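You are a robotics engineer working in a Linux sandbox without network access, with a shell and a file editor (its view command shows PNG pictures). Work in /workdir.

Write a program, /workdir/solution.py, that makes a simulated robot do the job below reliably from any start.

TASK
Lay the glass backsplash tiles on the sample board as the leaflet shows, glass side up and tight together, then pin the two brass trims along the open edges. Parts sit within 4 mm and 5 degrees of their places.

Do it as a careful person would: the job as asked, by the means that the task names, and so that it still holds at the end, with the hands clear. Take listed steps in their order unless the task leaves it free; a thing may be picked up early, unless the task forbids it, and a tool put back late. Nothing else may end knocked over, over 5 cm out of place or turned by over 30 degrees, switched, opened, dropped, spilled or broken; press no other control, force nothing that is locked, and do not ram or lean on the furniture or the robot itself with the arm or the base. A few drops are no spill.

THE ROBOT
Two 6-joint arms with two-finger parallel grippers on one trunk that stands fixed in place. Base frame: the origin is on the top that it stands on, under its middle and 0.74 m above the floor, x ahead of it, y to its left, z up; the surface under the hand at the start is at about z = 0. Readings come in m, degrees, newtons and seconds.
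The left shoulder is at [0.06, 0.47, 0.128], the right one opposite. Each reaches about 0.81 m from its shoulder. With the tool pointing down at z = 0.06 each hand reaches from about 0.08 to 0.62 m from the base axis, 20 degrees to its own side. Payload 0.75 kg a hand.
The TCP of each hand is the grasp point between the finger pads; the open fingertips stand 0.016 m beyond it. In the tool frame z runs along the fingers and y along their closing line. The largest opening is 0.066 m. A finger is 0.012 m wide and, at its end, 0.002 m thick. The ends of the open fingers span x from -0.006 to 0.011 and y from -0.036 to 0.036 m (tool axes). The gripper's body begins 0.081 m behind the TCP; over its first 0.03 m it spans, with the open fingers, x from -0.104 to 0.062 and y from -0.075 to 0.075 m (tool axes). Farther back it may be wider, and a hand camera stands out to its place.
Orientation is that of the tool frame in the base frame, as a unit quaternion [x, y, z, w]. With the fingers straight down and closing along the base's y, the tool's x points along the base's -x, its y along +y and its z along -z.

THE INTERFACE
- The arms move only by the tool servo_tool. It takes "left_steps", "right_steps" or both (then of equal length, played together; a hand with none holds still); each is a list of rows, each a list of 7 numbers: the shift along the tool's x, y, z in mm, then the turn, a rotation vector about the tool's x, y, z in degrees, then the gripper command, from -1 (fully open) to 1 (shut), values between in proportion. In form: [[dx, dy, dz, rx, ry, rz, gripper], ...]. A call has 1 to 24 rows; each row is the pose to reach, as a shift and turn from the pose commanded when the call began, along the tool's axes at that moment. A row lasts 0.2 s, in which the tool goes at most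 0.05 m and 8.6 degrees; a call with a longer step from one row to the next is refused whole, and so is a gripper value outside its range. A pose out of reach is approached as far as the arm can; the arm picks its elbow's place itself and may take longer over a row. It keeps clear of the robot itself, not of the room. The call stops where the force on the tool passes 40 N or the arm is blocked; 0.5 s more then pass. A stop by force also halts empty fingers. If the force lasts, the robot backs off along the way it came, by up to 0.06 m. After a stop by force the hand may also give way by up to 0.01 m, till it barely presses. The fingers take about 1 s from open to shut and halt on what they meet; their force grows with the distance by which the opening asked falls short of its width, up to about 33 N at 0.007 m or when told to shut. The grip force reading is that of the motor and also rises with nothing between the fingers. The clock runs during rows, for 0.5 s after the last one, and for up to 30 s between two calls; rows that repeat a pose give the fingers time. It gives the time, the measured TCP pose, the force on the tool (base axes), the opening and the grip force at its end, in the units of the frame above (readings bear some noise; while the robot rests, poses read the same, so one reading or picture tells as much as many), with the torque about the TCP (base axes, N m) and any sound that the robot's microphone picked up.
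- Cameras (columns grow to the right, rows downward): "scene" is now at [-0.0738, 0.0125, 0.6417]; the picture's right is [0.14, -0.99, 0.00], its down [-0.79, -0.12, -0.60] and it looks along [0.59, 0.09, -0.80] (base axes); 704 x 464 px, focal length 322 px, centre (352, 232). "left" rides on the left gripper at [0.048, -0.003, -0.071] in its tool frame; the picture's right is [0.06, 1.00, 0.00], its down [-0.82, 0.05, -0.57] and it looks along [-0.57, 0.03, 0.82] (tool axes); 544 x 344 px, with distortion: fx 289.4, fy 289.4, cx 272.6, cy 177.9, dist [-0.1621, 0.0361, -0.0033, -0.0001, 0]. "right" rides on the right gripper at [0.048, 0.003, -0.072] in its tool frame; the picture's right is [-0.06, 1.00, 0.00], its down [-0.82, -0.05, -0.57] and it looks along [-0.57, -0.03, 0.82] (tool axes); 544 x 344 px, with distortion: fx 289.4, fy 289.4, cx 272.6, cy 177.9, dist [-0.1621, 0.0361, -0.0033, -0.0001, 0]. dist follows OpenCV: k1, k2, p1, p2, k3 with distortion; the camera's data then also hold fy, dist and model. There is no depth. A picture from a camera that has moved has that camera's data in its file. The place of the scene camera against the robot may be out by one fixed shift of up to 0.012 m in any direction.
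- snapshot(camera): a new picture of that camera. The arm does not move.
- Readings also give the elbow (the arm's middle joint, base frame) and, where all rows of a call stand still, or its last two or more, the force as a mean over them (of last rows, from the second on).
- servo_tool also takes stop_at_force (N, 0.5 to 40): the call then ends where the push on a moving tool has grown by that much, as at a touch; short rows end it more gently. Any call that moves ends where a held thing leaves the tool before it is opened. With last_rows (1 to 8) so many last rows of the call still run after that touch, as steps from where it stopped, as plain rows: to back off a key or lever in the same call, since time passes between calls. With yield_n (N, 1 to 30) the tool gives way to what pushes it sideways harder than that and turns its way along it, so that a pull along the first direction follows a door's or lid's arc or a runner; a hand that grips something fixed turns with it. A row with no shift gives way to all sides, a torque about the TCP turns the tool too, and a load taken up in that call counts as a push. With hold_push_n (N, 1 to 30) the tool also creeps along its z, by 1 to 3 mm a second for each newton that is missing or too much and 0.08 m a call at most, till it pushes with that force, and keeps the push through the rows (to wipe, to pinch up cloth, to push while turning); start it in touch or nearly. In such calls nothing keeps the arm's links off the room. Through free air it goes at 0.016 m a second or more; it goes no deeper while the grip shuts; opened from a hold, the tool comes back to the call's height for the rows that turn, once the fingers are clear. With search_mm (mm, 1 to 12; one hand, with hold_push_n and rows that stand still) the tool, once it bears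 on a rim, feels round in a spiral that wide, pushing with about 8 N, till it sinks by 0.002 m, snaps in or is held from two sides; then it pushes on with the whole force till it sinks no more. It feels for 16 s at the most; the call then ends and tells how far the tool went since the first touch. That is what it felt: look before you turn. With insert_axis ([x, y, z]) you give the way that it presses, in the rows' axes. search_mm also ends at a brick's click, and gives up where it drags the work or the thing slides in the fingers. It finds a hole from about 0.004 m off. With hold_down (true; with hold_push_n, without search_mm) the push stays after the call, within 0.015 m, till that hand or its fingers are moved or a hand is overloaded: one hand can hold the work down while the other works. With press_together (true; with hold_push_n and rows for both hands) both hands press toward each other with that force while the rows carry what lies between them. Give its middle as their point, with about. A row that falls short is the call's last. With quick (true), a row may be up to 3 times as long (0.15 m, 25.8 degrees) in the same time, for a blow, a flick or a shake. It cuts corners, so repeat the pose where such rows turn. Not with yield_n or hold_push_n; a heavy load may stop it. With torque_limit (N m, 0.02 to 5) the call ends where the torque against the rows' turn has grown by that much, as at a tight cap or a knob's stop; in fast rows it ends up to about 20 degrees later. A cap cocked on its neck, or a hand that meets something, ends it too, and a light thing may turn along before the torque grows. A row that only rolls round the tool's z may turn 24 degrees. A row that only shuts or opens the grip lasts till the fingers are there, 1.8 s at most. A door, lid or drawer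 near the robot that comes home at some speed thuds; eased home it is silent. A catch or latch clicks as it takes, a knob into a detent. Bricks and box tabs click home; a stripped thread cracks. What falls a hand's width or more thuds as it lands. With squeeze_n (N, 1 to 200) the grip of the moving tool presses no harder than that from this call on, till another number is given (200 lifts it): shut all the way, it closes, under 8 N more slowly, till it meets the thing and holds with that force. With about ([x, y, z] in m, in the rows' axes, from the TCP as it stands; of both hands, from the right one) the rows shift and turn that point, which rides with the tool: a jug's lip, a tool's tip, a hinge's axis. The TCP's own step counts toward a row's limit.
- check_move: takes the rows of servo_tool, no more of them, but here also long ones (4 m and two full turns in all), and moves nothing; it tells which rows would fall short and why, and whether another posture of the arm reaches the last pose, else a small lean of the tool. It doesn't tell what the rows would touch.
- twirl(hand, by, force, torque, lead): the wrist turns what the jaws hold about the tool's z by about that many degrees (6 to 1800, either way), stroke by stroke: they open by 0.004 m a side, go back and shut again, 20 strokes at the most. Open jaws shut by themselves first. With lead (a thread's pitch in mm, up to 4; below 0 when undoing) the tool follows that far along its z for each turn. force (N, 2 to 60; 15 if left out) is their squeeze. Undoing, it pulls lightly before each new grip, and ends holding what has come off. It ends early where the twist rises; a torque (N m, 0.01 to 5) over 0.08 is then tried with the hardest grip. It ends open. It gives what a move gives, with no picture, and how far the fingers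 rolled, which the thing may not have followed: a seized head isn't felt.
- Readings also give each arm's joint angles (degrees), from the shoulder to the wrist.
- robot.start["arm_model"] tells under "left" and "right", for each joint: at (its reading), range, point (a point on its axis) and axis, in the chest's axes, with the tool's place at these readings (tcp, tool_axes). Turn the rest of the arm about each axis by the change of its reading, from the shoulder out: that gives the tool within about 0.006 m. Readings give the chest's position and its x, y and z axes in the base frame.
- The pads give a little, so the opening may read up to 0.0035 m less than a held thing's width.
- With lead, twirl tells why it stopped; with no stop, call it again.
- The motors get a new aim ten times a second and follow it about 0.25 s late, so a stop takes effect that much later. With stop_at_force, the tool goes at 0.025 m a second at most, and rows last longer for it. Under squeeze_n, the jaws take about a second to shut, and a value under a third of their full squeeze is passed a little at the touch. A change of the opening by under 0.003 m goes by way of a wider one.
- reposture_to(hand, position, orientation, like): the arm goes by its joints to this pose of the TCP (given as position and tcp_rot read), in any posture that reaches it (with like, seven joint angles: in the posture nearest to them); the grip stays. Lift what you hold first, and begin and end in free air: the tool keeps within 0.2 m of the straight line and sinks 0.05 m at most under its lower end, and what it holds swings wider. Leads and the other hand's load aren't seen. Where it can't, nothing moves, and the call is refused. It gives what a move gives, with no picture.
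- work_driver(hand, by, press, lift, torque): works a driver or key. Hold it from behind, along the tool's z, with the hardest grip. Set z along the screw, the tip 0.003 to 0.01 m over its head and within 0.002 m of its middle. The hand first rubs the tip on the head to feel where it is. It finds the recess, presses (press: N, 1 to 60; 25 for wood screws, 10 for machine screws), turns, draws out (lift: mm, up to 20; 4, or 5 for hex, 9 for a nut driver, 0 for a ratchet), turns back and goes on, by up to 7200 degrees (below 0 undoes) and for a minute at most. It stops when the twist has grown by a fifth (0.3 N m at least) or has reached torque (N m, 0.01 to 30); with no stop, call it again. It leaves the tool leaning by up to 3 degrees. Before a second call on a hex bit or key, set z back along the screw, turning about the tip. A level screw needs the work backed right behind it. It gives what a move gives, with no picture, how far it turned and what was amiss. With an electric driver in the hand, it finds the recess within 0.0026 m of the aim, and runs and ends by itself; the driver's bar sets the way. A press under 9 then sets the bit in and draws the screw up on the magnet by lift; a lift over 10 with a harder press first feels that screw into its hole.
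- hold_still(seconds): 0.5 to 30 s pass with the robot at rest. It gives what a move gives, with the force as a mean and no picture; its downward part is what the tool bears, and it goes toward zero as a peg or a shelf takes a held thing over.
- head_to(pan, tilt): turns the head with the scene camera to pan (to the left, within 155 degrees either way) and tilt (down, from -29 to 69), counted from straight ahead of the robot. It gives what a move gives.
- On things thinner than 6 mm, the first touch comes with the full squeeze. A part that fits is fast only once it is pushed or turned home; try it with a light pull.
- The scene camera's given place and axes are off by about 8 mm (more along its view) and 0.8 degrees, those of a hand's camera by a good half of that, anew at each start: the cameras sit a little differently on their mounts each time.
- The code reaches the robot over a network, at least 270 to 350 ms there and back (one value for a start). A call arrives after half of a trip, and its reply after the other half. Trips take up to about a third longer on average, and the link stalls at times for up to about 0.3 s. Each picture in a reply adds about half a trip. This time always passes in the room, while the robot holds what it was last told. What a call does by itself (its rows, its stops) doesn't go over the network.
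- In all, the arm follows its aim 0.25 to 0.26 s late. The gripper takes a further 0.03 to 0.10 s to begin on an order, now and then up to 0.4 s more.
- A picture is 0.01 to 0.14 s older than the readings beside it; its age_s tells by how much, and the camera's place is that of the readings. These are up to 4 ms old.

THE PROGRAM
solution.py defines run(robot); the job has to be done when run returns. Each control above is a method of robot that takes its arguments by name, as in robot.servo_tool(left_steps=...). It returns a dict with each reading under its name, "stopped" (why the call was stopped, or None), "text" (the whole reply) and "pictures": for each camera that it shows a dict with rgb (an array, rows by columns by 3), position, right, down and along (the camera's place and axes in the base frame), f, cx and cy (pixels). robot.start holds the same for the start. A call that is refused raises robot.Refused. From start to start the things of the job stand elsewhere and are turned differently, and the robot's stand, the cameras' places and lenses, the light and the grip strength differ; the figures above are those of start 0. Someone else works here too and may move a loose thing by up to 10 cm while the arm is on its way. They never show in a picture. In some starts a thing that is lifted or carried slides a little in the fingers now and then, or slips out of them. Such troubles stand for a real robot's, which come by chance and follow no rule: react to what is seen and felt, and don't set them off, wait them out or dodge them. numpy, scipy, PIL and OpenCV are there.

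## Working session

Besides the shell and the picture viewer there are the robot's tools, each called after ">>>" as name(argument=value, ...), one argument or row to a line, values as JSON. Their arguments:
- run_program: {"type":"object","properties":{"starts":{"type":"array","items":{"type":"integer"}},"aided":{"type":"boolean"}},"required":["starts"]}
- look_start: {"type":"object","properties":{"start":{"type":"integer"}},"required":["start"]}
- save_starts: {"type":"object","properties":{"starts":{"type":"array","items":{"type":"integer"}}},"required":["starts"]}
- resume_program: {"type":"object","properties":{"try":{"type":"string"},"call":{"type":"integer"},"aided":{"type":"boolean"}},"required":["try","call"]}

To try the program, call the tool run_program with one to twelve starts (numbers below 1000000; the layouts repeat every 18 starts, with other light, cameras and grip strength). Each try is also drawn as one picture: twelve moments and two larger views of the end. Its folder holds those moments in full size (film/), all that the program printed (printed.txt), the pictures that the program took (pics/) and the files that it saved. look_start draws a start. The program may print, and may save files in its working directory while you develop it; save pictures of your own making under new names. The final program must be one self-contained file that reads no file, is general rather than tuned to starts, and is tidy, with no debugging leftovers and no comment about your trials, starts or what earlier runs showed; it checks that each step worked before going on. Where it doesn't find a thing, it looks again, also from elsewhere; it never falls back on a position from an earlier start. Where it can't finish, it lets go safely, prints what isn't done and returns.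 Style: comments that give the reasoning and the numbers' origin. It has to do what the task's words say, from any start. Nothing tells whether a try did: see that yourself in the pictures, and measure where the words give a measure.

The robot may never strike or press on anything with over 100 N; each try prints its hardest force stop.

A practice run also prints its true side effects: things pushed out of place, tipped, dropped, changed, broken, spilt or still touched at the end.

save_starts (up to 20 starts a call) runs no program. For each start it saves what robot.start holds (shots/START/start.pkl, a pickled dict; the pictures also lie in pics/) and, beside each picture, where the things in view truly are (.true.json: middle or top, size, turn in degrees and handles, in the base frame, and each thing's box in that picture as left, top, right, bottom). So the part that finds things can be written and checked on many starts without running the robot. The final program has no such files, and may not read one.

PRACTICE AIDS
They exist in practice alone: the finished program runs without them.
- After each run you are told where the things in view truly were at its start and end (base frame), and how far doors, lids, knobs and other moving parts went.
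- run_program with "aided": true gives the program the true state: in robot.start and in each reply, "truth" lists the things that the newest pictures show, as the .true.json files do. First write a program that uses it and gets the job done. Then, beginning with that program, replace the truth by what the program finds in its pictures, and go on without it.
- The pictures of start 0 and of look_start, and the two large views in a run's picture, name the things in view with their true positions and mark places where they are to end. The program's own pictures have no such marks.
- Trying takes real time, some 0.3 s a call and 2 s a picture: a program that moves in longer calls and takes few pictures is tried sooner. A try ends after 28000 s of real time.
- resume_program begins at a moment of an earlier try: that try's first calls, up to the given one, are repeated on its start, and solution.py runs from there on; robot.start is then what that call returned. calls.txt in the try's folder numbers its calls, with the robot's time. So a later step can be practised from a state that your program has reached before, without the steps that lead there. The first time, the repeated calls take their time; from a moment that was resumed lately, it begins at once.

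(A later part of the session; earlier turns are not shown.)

View /workdir/v/h0.png

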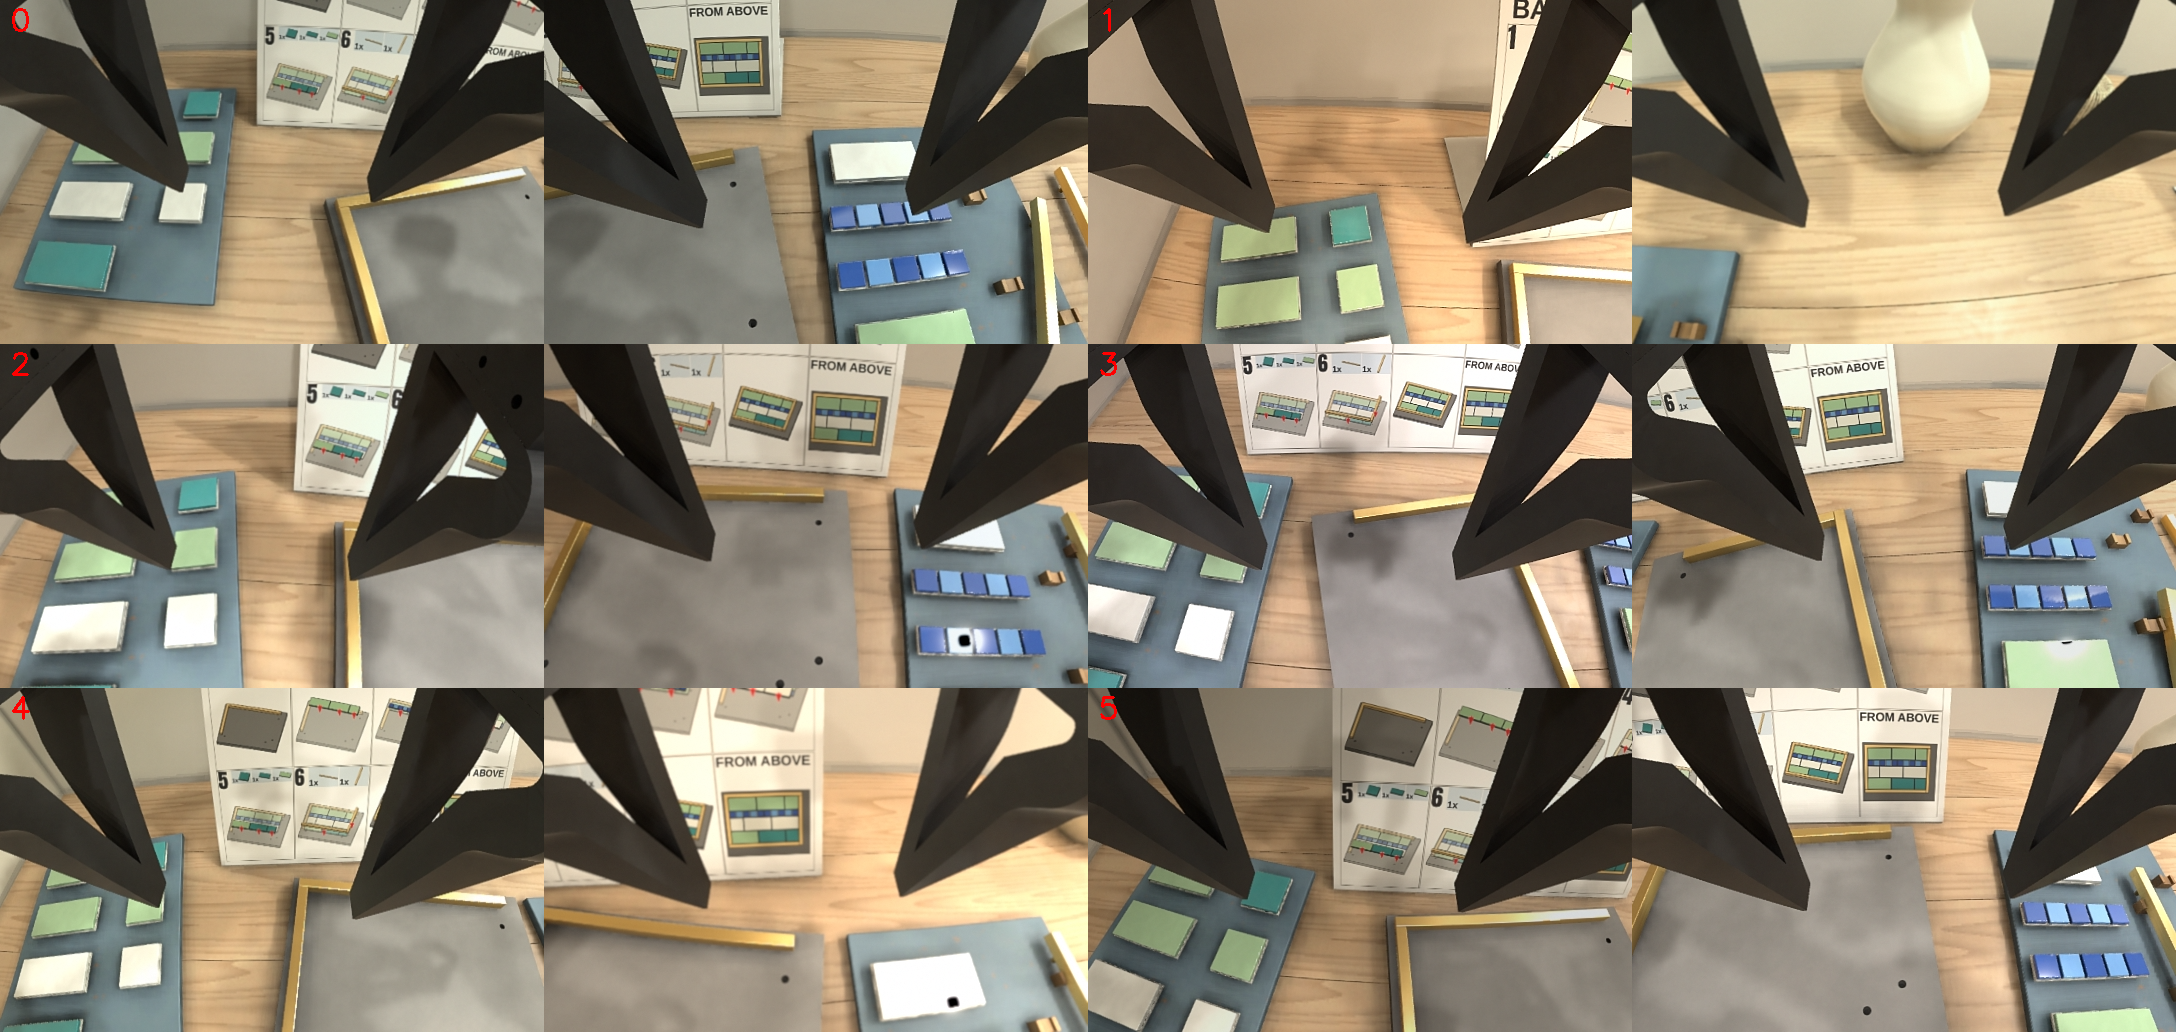

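View /workdir/v/h1.png

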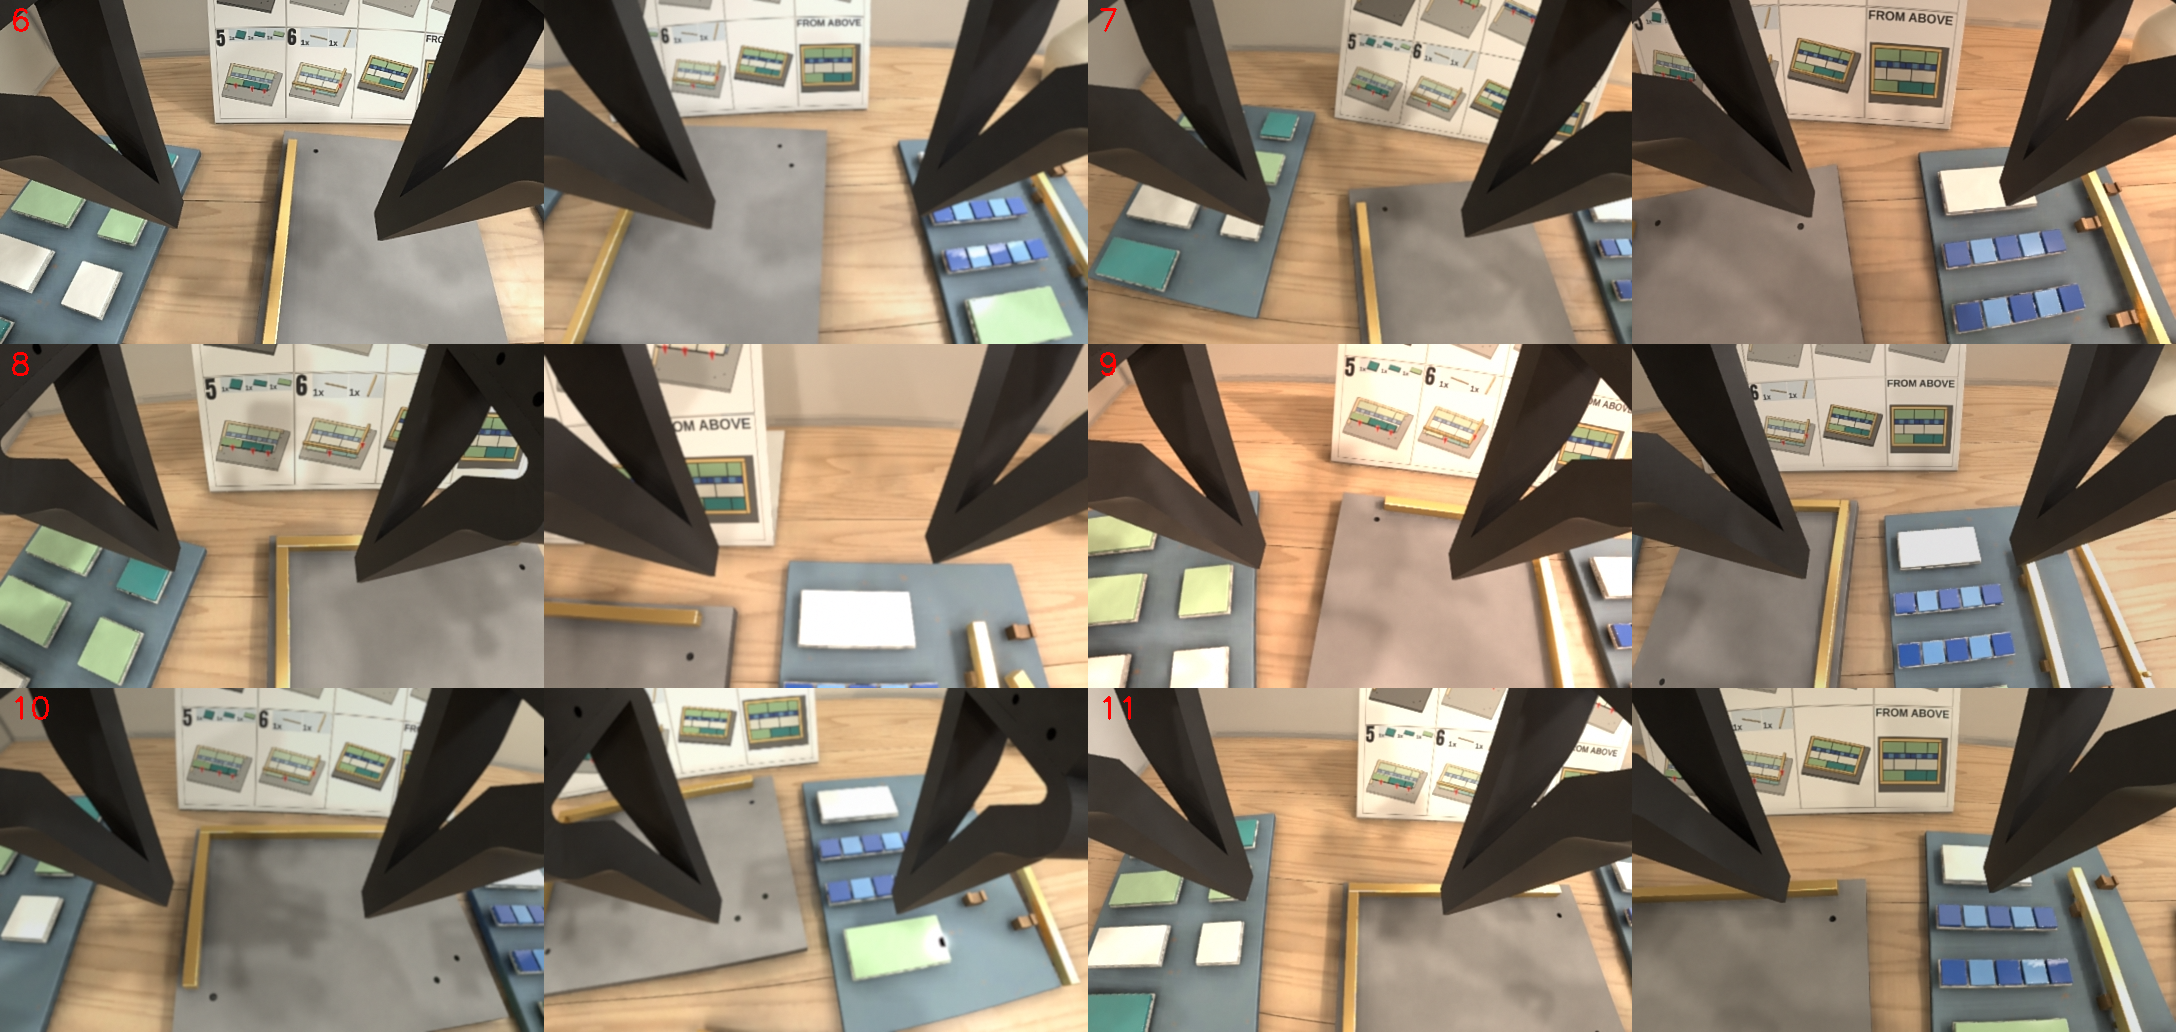

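View /workdir/v/h2.png

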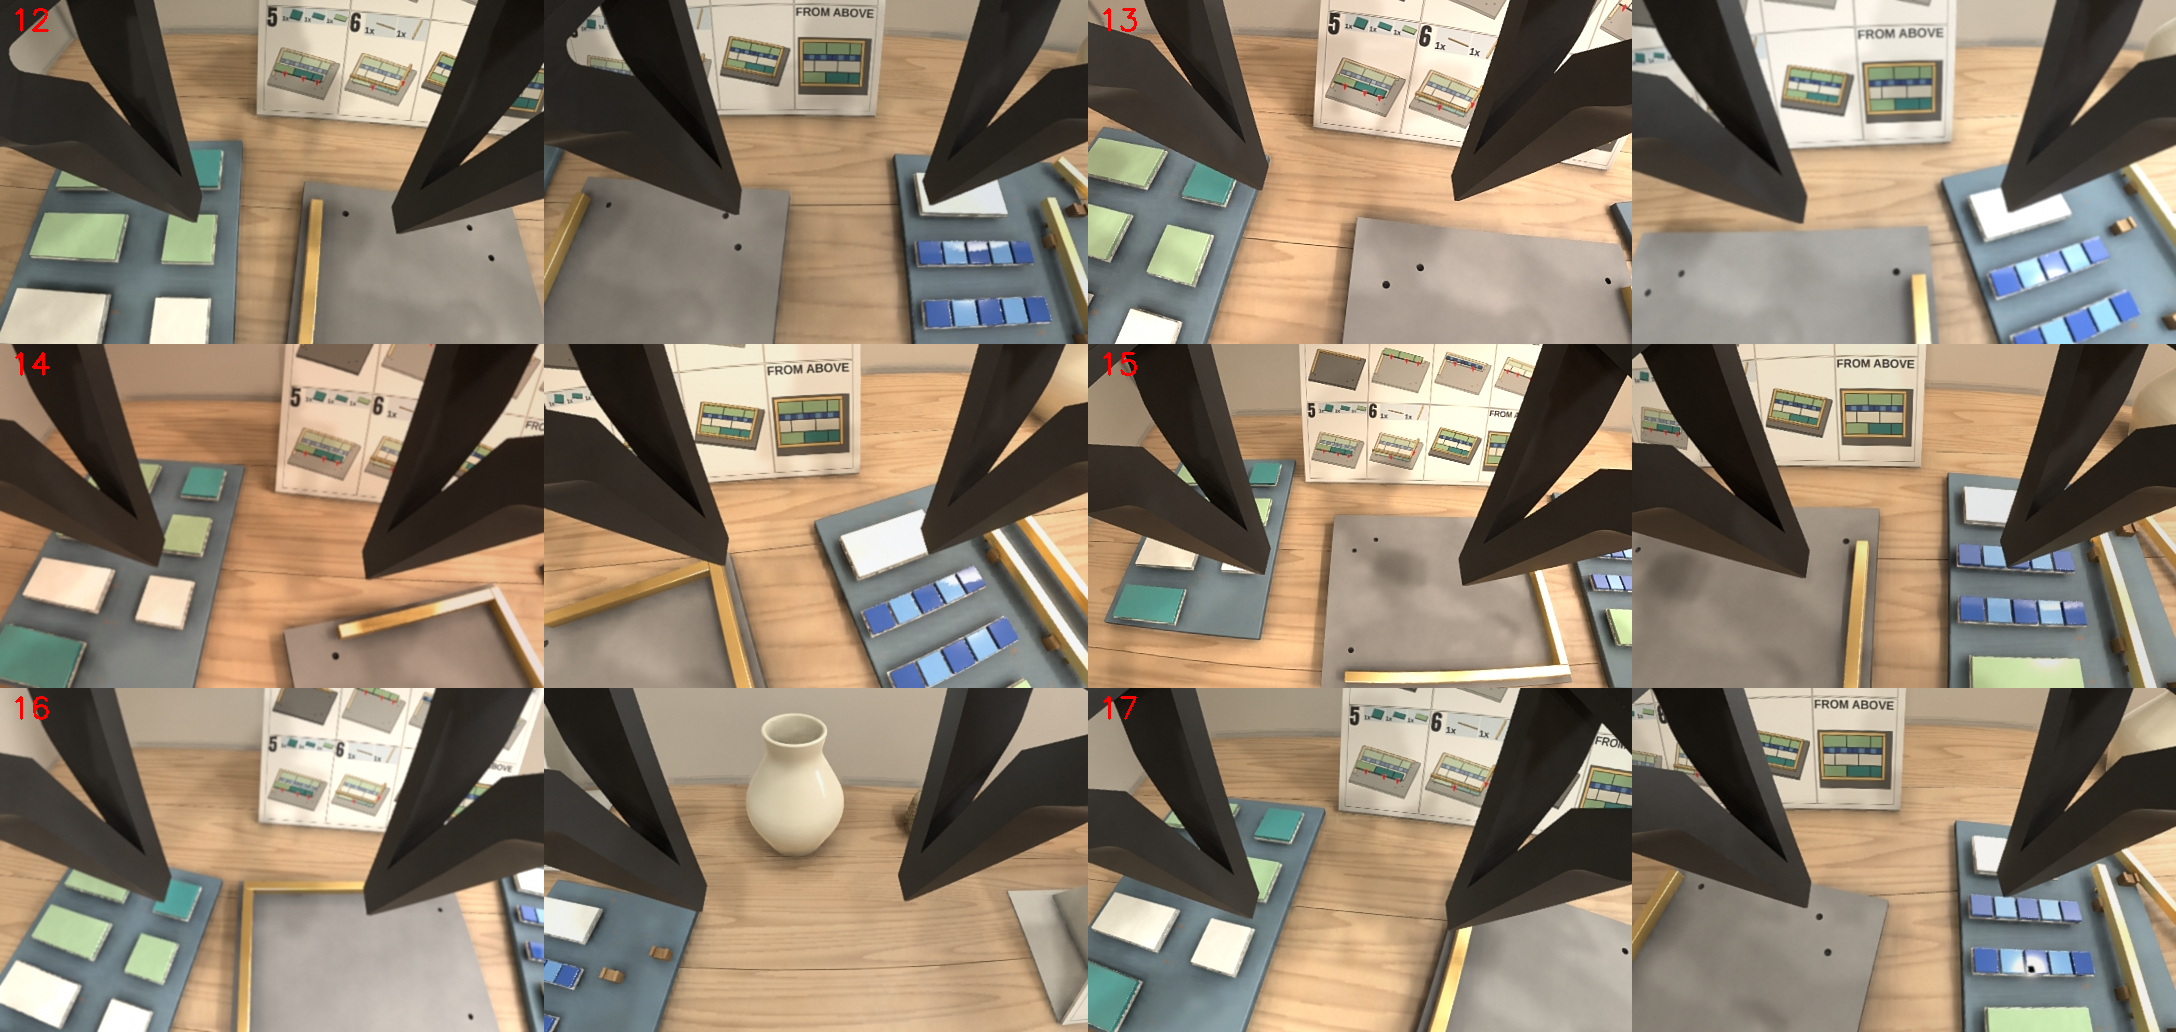

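```bash
mkdir -p /workdir/dev && cd /workdir && cat > dev/explib.py <<'EOF'
import numpy as np, pickle, time, os, math
from scipy.spatial.transform import Rotation as Rot
def T(R,p):
    M=np.eye(4);M[:3,:3]=R;M[:3,3]=p;return M
def inv(M):
    return T(M[:3,:3].T,-M[:3,:3].T@M[:3,3])
def down(yaw=0,lean=0):
    "yaw: heading of camera view (deg); lean: fingers lean forward (deg)"
    return Rot.from_euler('z',yaw,degrees=True).as_matrix()@Rot.from_euler('y',-lean,degrees=True).as_matrix()@np.diag([-1.,1,-1])
class Ex:
    def __init__(s,robot):
        s.r=robot;s.last=robot.start;s.log=[];s.grip={'left':-1,'right':-1}
        s.cmd={h:s.meas(h) for h in('left','right')}
        s.rec('start',robot.start)
    def rec(s,tag,r):
        s.last=r;d=dict(r);d['tag']=tag
        if hasattr(s,'cmd'): d['cmd']={k:v.copy() for k,v in s.cmd.items()}
        s.log.append(d)
    def meas(s,h):
        return T(Rot.from_quat(s.last[h+'_tcp_rot']).as_matrix(),np.array(s.last[h+'_position']))
    def goto(s,h,M,grip=None,step=0.04,hold=0,tag='goto',quiet=False,**kw):
        if grip is not None:s.grip[h]=grip
        while True:
            D=inv(s.cmd[h])@M
            rv=Rot.from_matrix(D[:3,:3]).as_rotvec(degrees=True)
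            n=max(1,int(math.ceil(max(np.linalg.norm(D[:3,3])/step,np.linalg.norm(rv)/8))))
            m=min(n,24-hold)
            rows=[[*(D[:3,3]*1000*i/n),*(rv*i/n),s.grip[h]] for i in range(1,m+1)]
            rows+=[rows[-1]]*hold
            rows=[[float(x) for x in r] for r in rows]
            t=time.time()
            r=s.r.servo_tool(**{h+'_steps':rows},**kw)
            s.cmd[h]=s.cmd[h]@T(Rot.from_rotvec(rows[-1][3:6],degrees=True).as_matrix(),np.array(rows[-1][:3])/1000)
            s.rec(tag,r)
            if m==n or r['stopped']:break
        E=s.meas(h)
        if not quiet: print(tag,h,'t',r['time_s'],'err mm',np.round((E[:3,3]-s.cmd[h][:3,3])*1000,1),'deg',np.round(Rot.from_matrix(E[:3,:3]@s.cmd[h][:3,:3].T).as_rotvec(degrees=True),2),'F',r[h+'_contact_force'],'gap',r[h+'_finger_gap'],r[h+'_finger_force'],r['stopped'] or '',list(r['pictures']) or '')
        return r
    def snap(s,c,tag='snap'):
        r=s.r.snapshot(camera=c);s.rec(tag,r);return r
    def save(s,name='log.pkl'):
        pickle.dump(s.log,open(name,'wb'))
EOF
cat > dev/e1.py <<'EOF'
def run(robot):
    print(os.getcwd(), os.path.exists('/workdir/dev'), [a for a in dir(robot) if not a.startswith('_')])
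    e=Ex(robot)
    try:
        r=e.goto('left',T(down(-20,30),[0.36,0.2,0.25]));print(r['text'])
        r=e.snap('left');print(r['text']);print(r.keys())
        e.goto('left',T(down(-5,45),[0.45,0.17,0.26]));e.snap('left')
        e.goto('left',T(down(-5,45),[0.45,0.17,0.17]));e.snap('left')
        e.goto('left',T(down(-25,45),[0.45,0.1,0.17]));e.snap('left')
        e.goto('left',T(down(-25,45),[0.45,0.1,0.27]));e.snap('left')
        e.goto('left',T(down(-20,-25),[0.33,0.15,0.27]));e.snap('left')
        e.goto('left',T(down(0,0),[0.33,0.45,0.2]));e.snap('left')
        e.goto('left',T(down(0,15),[0.33,0.5,0.1]));e.snap('left')
        e.goto('right',T(down(0,0),[0.2,-0.25,0.2]));e.snap('right')
        e.goto('right',T(down(90,10),[0.34,-0.42,0.12]));e.snap('right')
        e.goto('right',T(down(90,30),[0.42,-0.45,0.06]));e.snap('right')
        e.goto('right',T(down(90,0),[0.35,-0.3,0.15]));e.snap('right')
        e.goto('right',T(down(70,0),[0.3,-0.03,0.15]));e.snap('right')
        e.goto('right',T(down(70,0),[0.3,-0.03,0.15]),grip=1,hold=5);e.snap('right')
    finally:
        e.save()
EOF
cat dev/explib.py dev/e1.py > solution.py
```

```text
(no output)
```

>>> run_program(
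  starts=[0],
  aided=true,
)

```text
start 0: the program ran to its end; ended at 35 s after 28 calls; force stops 0; side effects: none; picture: runs/003_start0/film.png
truly, at the start (base frame, m): sample board middle [0.367, 0.111, 0.017], turned -79.0 degrees; green tile middle [0.601, 0.578, 0.026], turned -88.0 degrees; green tile middle [0.521, 0.576, 0.026], turned -88.0 degrees; green half tile middle [0.524, 0.456, 0.026], turned -88.0 degrees; blue mosaic strip middle [0.367, -0.155, 0.026], turned -88.0 degrees; blue mosaic strip middle [0.422, -0.154, 0.026], turned -88.0 degrees; white half tile middle [0.444, 0.453, 0.026], turned -88.0 degrees; white tile middle [0.487, -0.149, 0.026], turned -88.0 degrees; white tile middle [0.441, 0.573, 0.026], turned -88.0 degrees; green tile middle [0.302, -0.154, 0.026], turned -88.0 degrees; teal tile middle [0.361, 0.571, 0.026], turned -88.0 degrees; teal half tile middle [0.604, 0.458, 0.026], turned -88.0 degrees; short brass trim middle [0.339, -0.294, 0.026], turned -23.0 degrees; long brass trim middle [0.345, -0.397, 0.012], turned 174.0 degrees; trim board middle [0.388, -0.207, 0.015], turned -88.0 degrees; tile board middle [0.492, 0.53, 0.011], turned -88.0 degrees
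truly, at the end (base frame, m): sample board middle [0.367, 0.111, 0.017], turned -79.0 degrees; green tile middle [0.601, 0.578, 0.026], turned -88.0 degrees; green tile middle [0.521, 0.576, 0.026], turned -88.0 degrees; green half tile middle [0.524, 0.456, 0.026], turned -88.0 degrees; blue mosaic strip middle [0.367, -0.155, 0.026], turned -88.0 degrees; blue mosaic strip middle [0.422, -0.154, 0.026], turned -88.0 degrees; white half tile middle [0.444, 0.453, 0.026], turned -88.0 degrees; white tile middle [0.487, -0.149, 0.026], turned -88.0 degrees; white tile middle [0.441, 0.573, 0.026], turned -88.0 degrees; green tile middle [0.302, -0.154, 0.026], turned -88.0 degrees; teal tile middle [0.361, 0.571, 0.026], turned -88.0 degrees; teal half tile middle [0.604, 0.458, 0.026], turned -88.0 degrees; short brass trim middle [0.339, -0.294, 0.026], turned -23.0 degrees; long brass trim middle [0.345, -0.397, 0.012], turned 174.0 degrees; tile board middle [0.492, 0.53, 0.011], turned -88.0 degrees; trim board middle [0.388, -0.207, 0.015], turned -88.0 degrees
/workdir/runs/003_start0 True ['Refused', 'start']
goto left t 1.7 err mm [ 0.1  2.2 -2.2] deg [0.45 0.63 0.06] F [2.8, -3.4, 3.6] gap 0.0659 0.1  
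time_s: 1.7
left_position: [0.3601, 0.2022, 0.2478]
left_tcp_rot: [0.168, 0.953, -0.042, 0.249]
left_contact_force: [2.8, -3.4, 3.6]
left_wrist_torque: [0.1, 0.18, 0.05]
left_finger_gap: 0.0659
left_finger_force: 0.1
left_joint angles: [48.5, -8.6, 0.0, 100.8, -15.5, 62.5, 32.6]
left_elbow: [0.069, 0.4559, 0.4371]
right_position: [0.3496, -0.0549, 0.2156]
right_tcp_rot: [-0.001, 1.0, -0.006, -0.004]
right_contact_force: [2.6, 2.3, 2.7]
right_wrist_torque: [0.01, 0.02, 0.01]
right_finger_gap: 0.0661
right_finger_force: 0.1
right_joint angles: [55.1, 34.4, 0.0, 41.5, 0.1, 105.1, 55.0]
right_elbow: [0.1842, -0.2895, 0.3428]
left joints allow a turn about the tool's z of: [200.0, -140.0]
chest position: [-0.0, 0.0001, 0.1281]
chest axes: [[1.0, 0.0, 0.0], [0.0, 1.0, 0.0], [0.0, 0.0, 1.0]]
head pan, tilt: [8.2, 53.4]
taken
dict_keys(['stopped', 'text', 'taken', 'truth', 'pictures'])
goto left t 3.7 err mm [-4.3  4.3 -2.3] deg [0.44 0.42 0.09] F [-5.2, 6.6, -2.9] gap 0.0659 0.1  
goto left t 5.6 err mm [-0.6  0.8  6. ] deg [-0.21 -0.32  0.08] F [-0.1, -1.7, 3.0] gap 0.0659 0.0  
goto left t 7.6 err mm [-0.8  4.9 -2.4] deg [ 0.51 -0.22  0.74] F [-5.2, 6.2, -0.1] gap 0.0659 0.0  
goto left t 9.6 err mm [  1.8  -2.4 -21.3] deg [1.85 0.97 0.29] F [0.3, -1.3, -4.3] gap 0.0659 0.0  
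goto left t 12.7 err mm [11.6 -5.6  1. ] deg [-2.82 -7.43 -0.61] F [-9.1, 9.9, -6.7] gap 0.0659 0.0  
goto left t 15.7 err mm [ 24.6 -10.1 -16.4] deg [-2.98 -5.85 -0.57] F [7.6, -1.1, 3.3] gap 0.0659 0.1  
goto left t 17.6 err mm [ 36.1 -14.6  -9.5] deg [-3.28 -7.15 -0.55] F [-0.4, 1.1, 3.5] gap 0.0659 0.0  
goto right t 20.4 err mm [ 6.7  2.9 -0.9] deg [-0.34  0.23  0.11] F [4.0, 5.7, 3.3] gap 0.0661 0.1  
goto right t 24.2 err mm [-2.4  1.8  1.1] deg [ 1.04 -0.01  0.08] F [-6.6, -0.8, -1.1] gap 0.0661 0.1  
goto right t 26.1 err mm [-4.1  1.3  2.8] deg [ 0.74 -0.12  0.14] F [-8.3, 1.9, -0.7] gap 0.0661 0.2  
goto right t 28.5 err mm [ 0.9 -0.3 -6.1] deg [ 0.73  1.05 -0.32] F [-1.8, -0.5, -4.4] gap 0.0661 0.0  
goto right t 31.2 err mm [-2.5 -4.9  3.8] deg [ 0.52 -0.34  0.21] F [-5.6, -10.7, -4.2] gap 0.0661 0.0  
goto right t 34.6 err mm [-2.2 -3.2  4.4] deg [ 0.29 -0.22  0.05] F [-5.9, -9.9, -3.1] gap 0.0001 25.6
```

```bash
cd /workdir; ls runs/003_start0 runs/003_start0/pics; cat > dev/view.py <<'EOF'
import pickle,cv2,numpy as np,sys
def pics(run):
    L=pickle.load(open(f'/workdir/runs/{run}/log.pkl','rb'))
    out=[]
    for d in L[1:]:
        for c,p in d.get('pictures',{}).items(): out.append((c,p,d))
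    return out
def up(p,s=1,crop=None):
    im=np.ascontiguousarray(p['rgb'][::-1,::-1,::-1])
    if crop: im=im[crop[1]:crop[3],crop[0]:crop[2]]
    return cv2.resize(im,None,fx=s,fy=s,interpolation=cv2.INTER_CUBIC) if s!=1 else im.copy()
def sheet(ims,cols,name,labels=None):
    h=max(i.shape[0] for i in ims);w=max(i.shape[1] for i in ims)
    rows=(len(ims)+cols-1)//cols
    S=np.zeros((rows*h,cols*w,3),np.uint8)
    for k,i in enumerate(ims):
        i=i.copy();cv2.putText(i,str(labels[k] if labels else k),(5,20),0,0.6,(0,0,255),2)
        S[k//cols*h:k//cols*h+i.shape[0],k%cols*w:k%cols*w+i.shape[1]]=i
    cv2.imwrite('/workdir/v/'+name,S)
EOF
cd dev; python3 -c "
from view import *
P=pics('003_start0')
sheet([up(p) for c,p,d in P],3,'a.png')
"
```

```text
runs/003_start0:
calls.txt
film
film.png
log.pkl
pics
printed.txt
solution.py

runs/003_start0/pics:
000_left.json
000_left.png
000_right.json
000_right.png
000_scene.json
000_scene.png
002_left.json
002_left.png
004_left.json
004_left.png
007_left.json
007_left.png
009_left.json
009_left.png
011_left.json
011_left.png
014_left.json
014_left.png
016_left.json
016_left.png
018_left.json
018_left.png
021_right.json
021_right.png
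024_right.json
024_right.png
026_right.json
026_right.png
028_right.json
028_right.png
031_right.json
031_right.png
033_right.json
033_right.png
```

View /workdir/v/a.png

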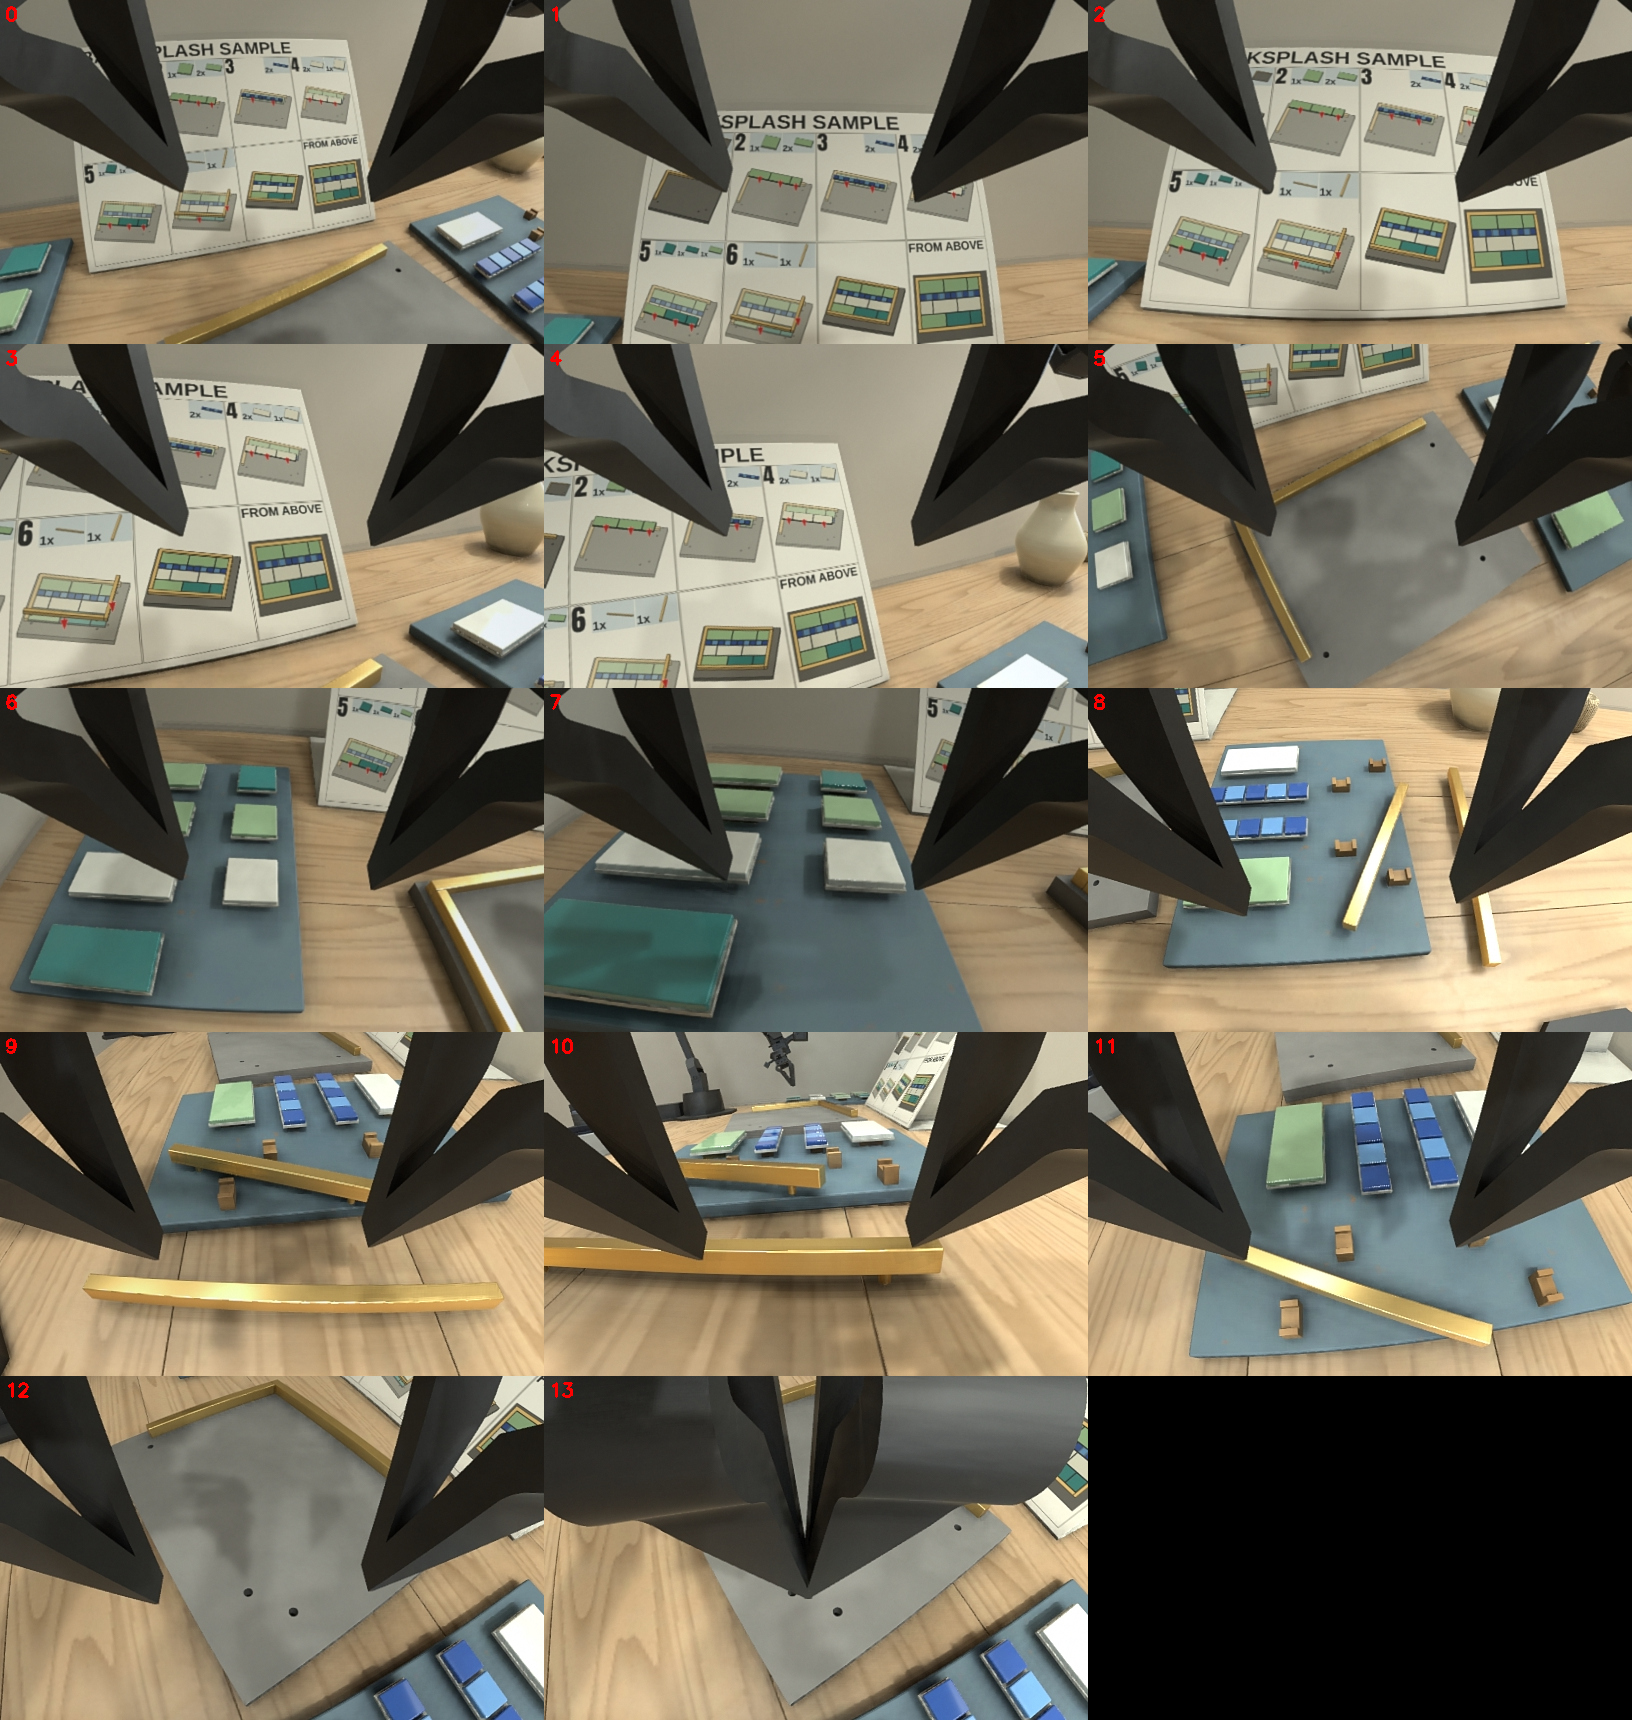

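```bash
cd /workdir/dev; python3 -c "
from view import *
P=pics('003_start0')
sheet([up(P[3][1],4,(130,150,370,300)),up(P[2][1],4,(60,160,300,310)),up(P[10][1],4,(180,110,420,260)),up(P[9][1],4,(140,50,380,200))],2,'a.png')
"
```

```text
(no output)
```

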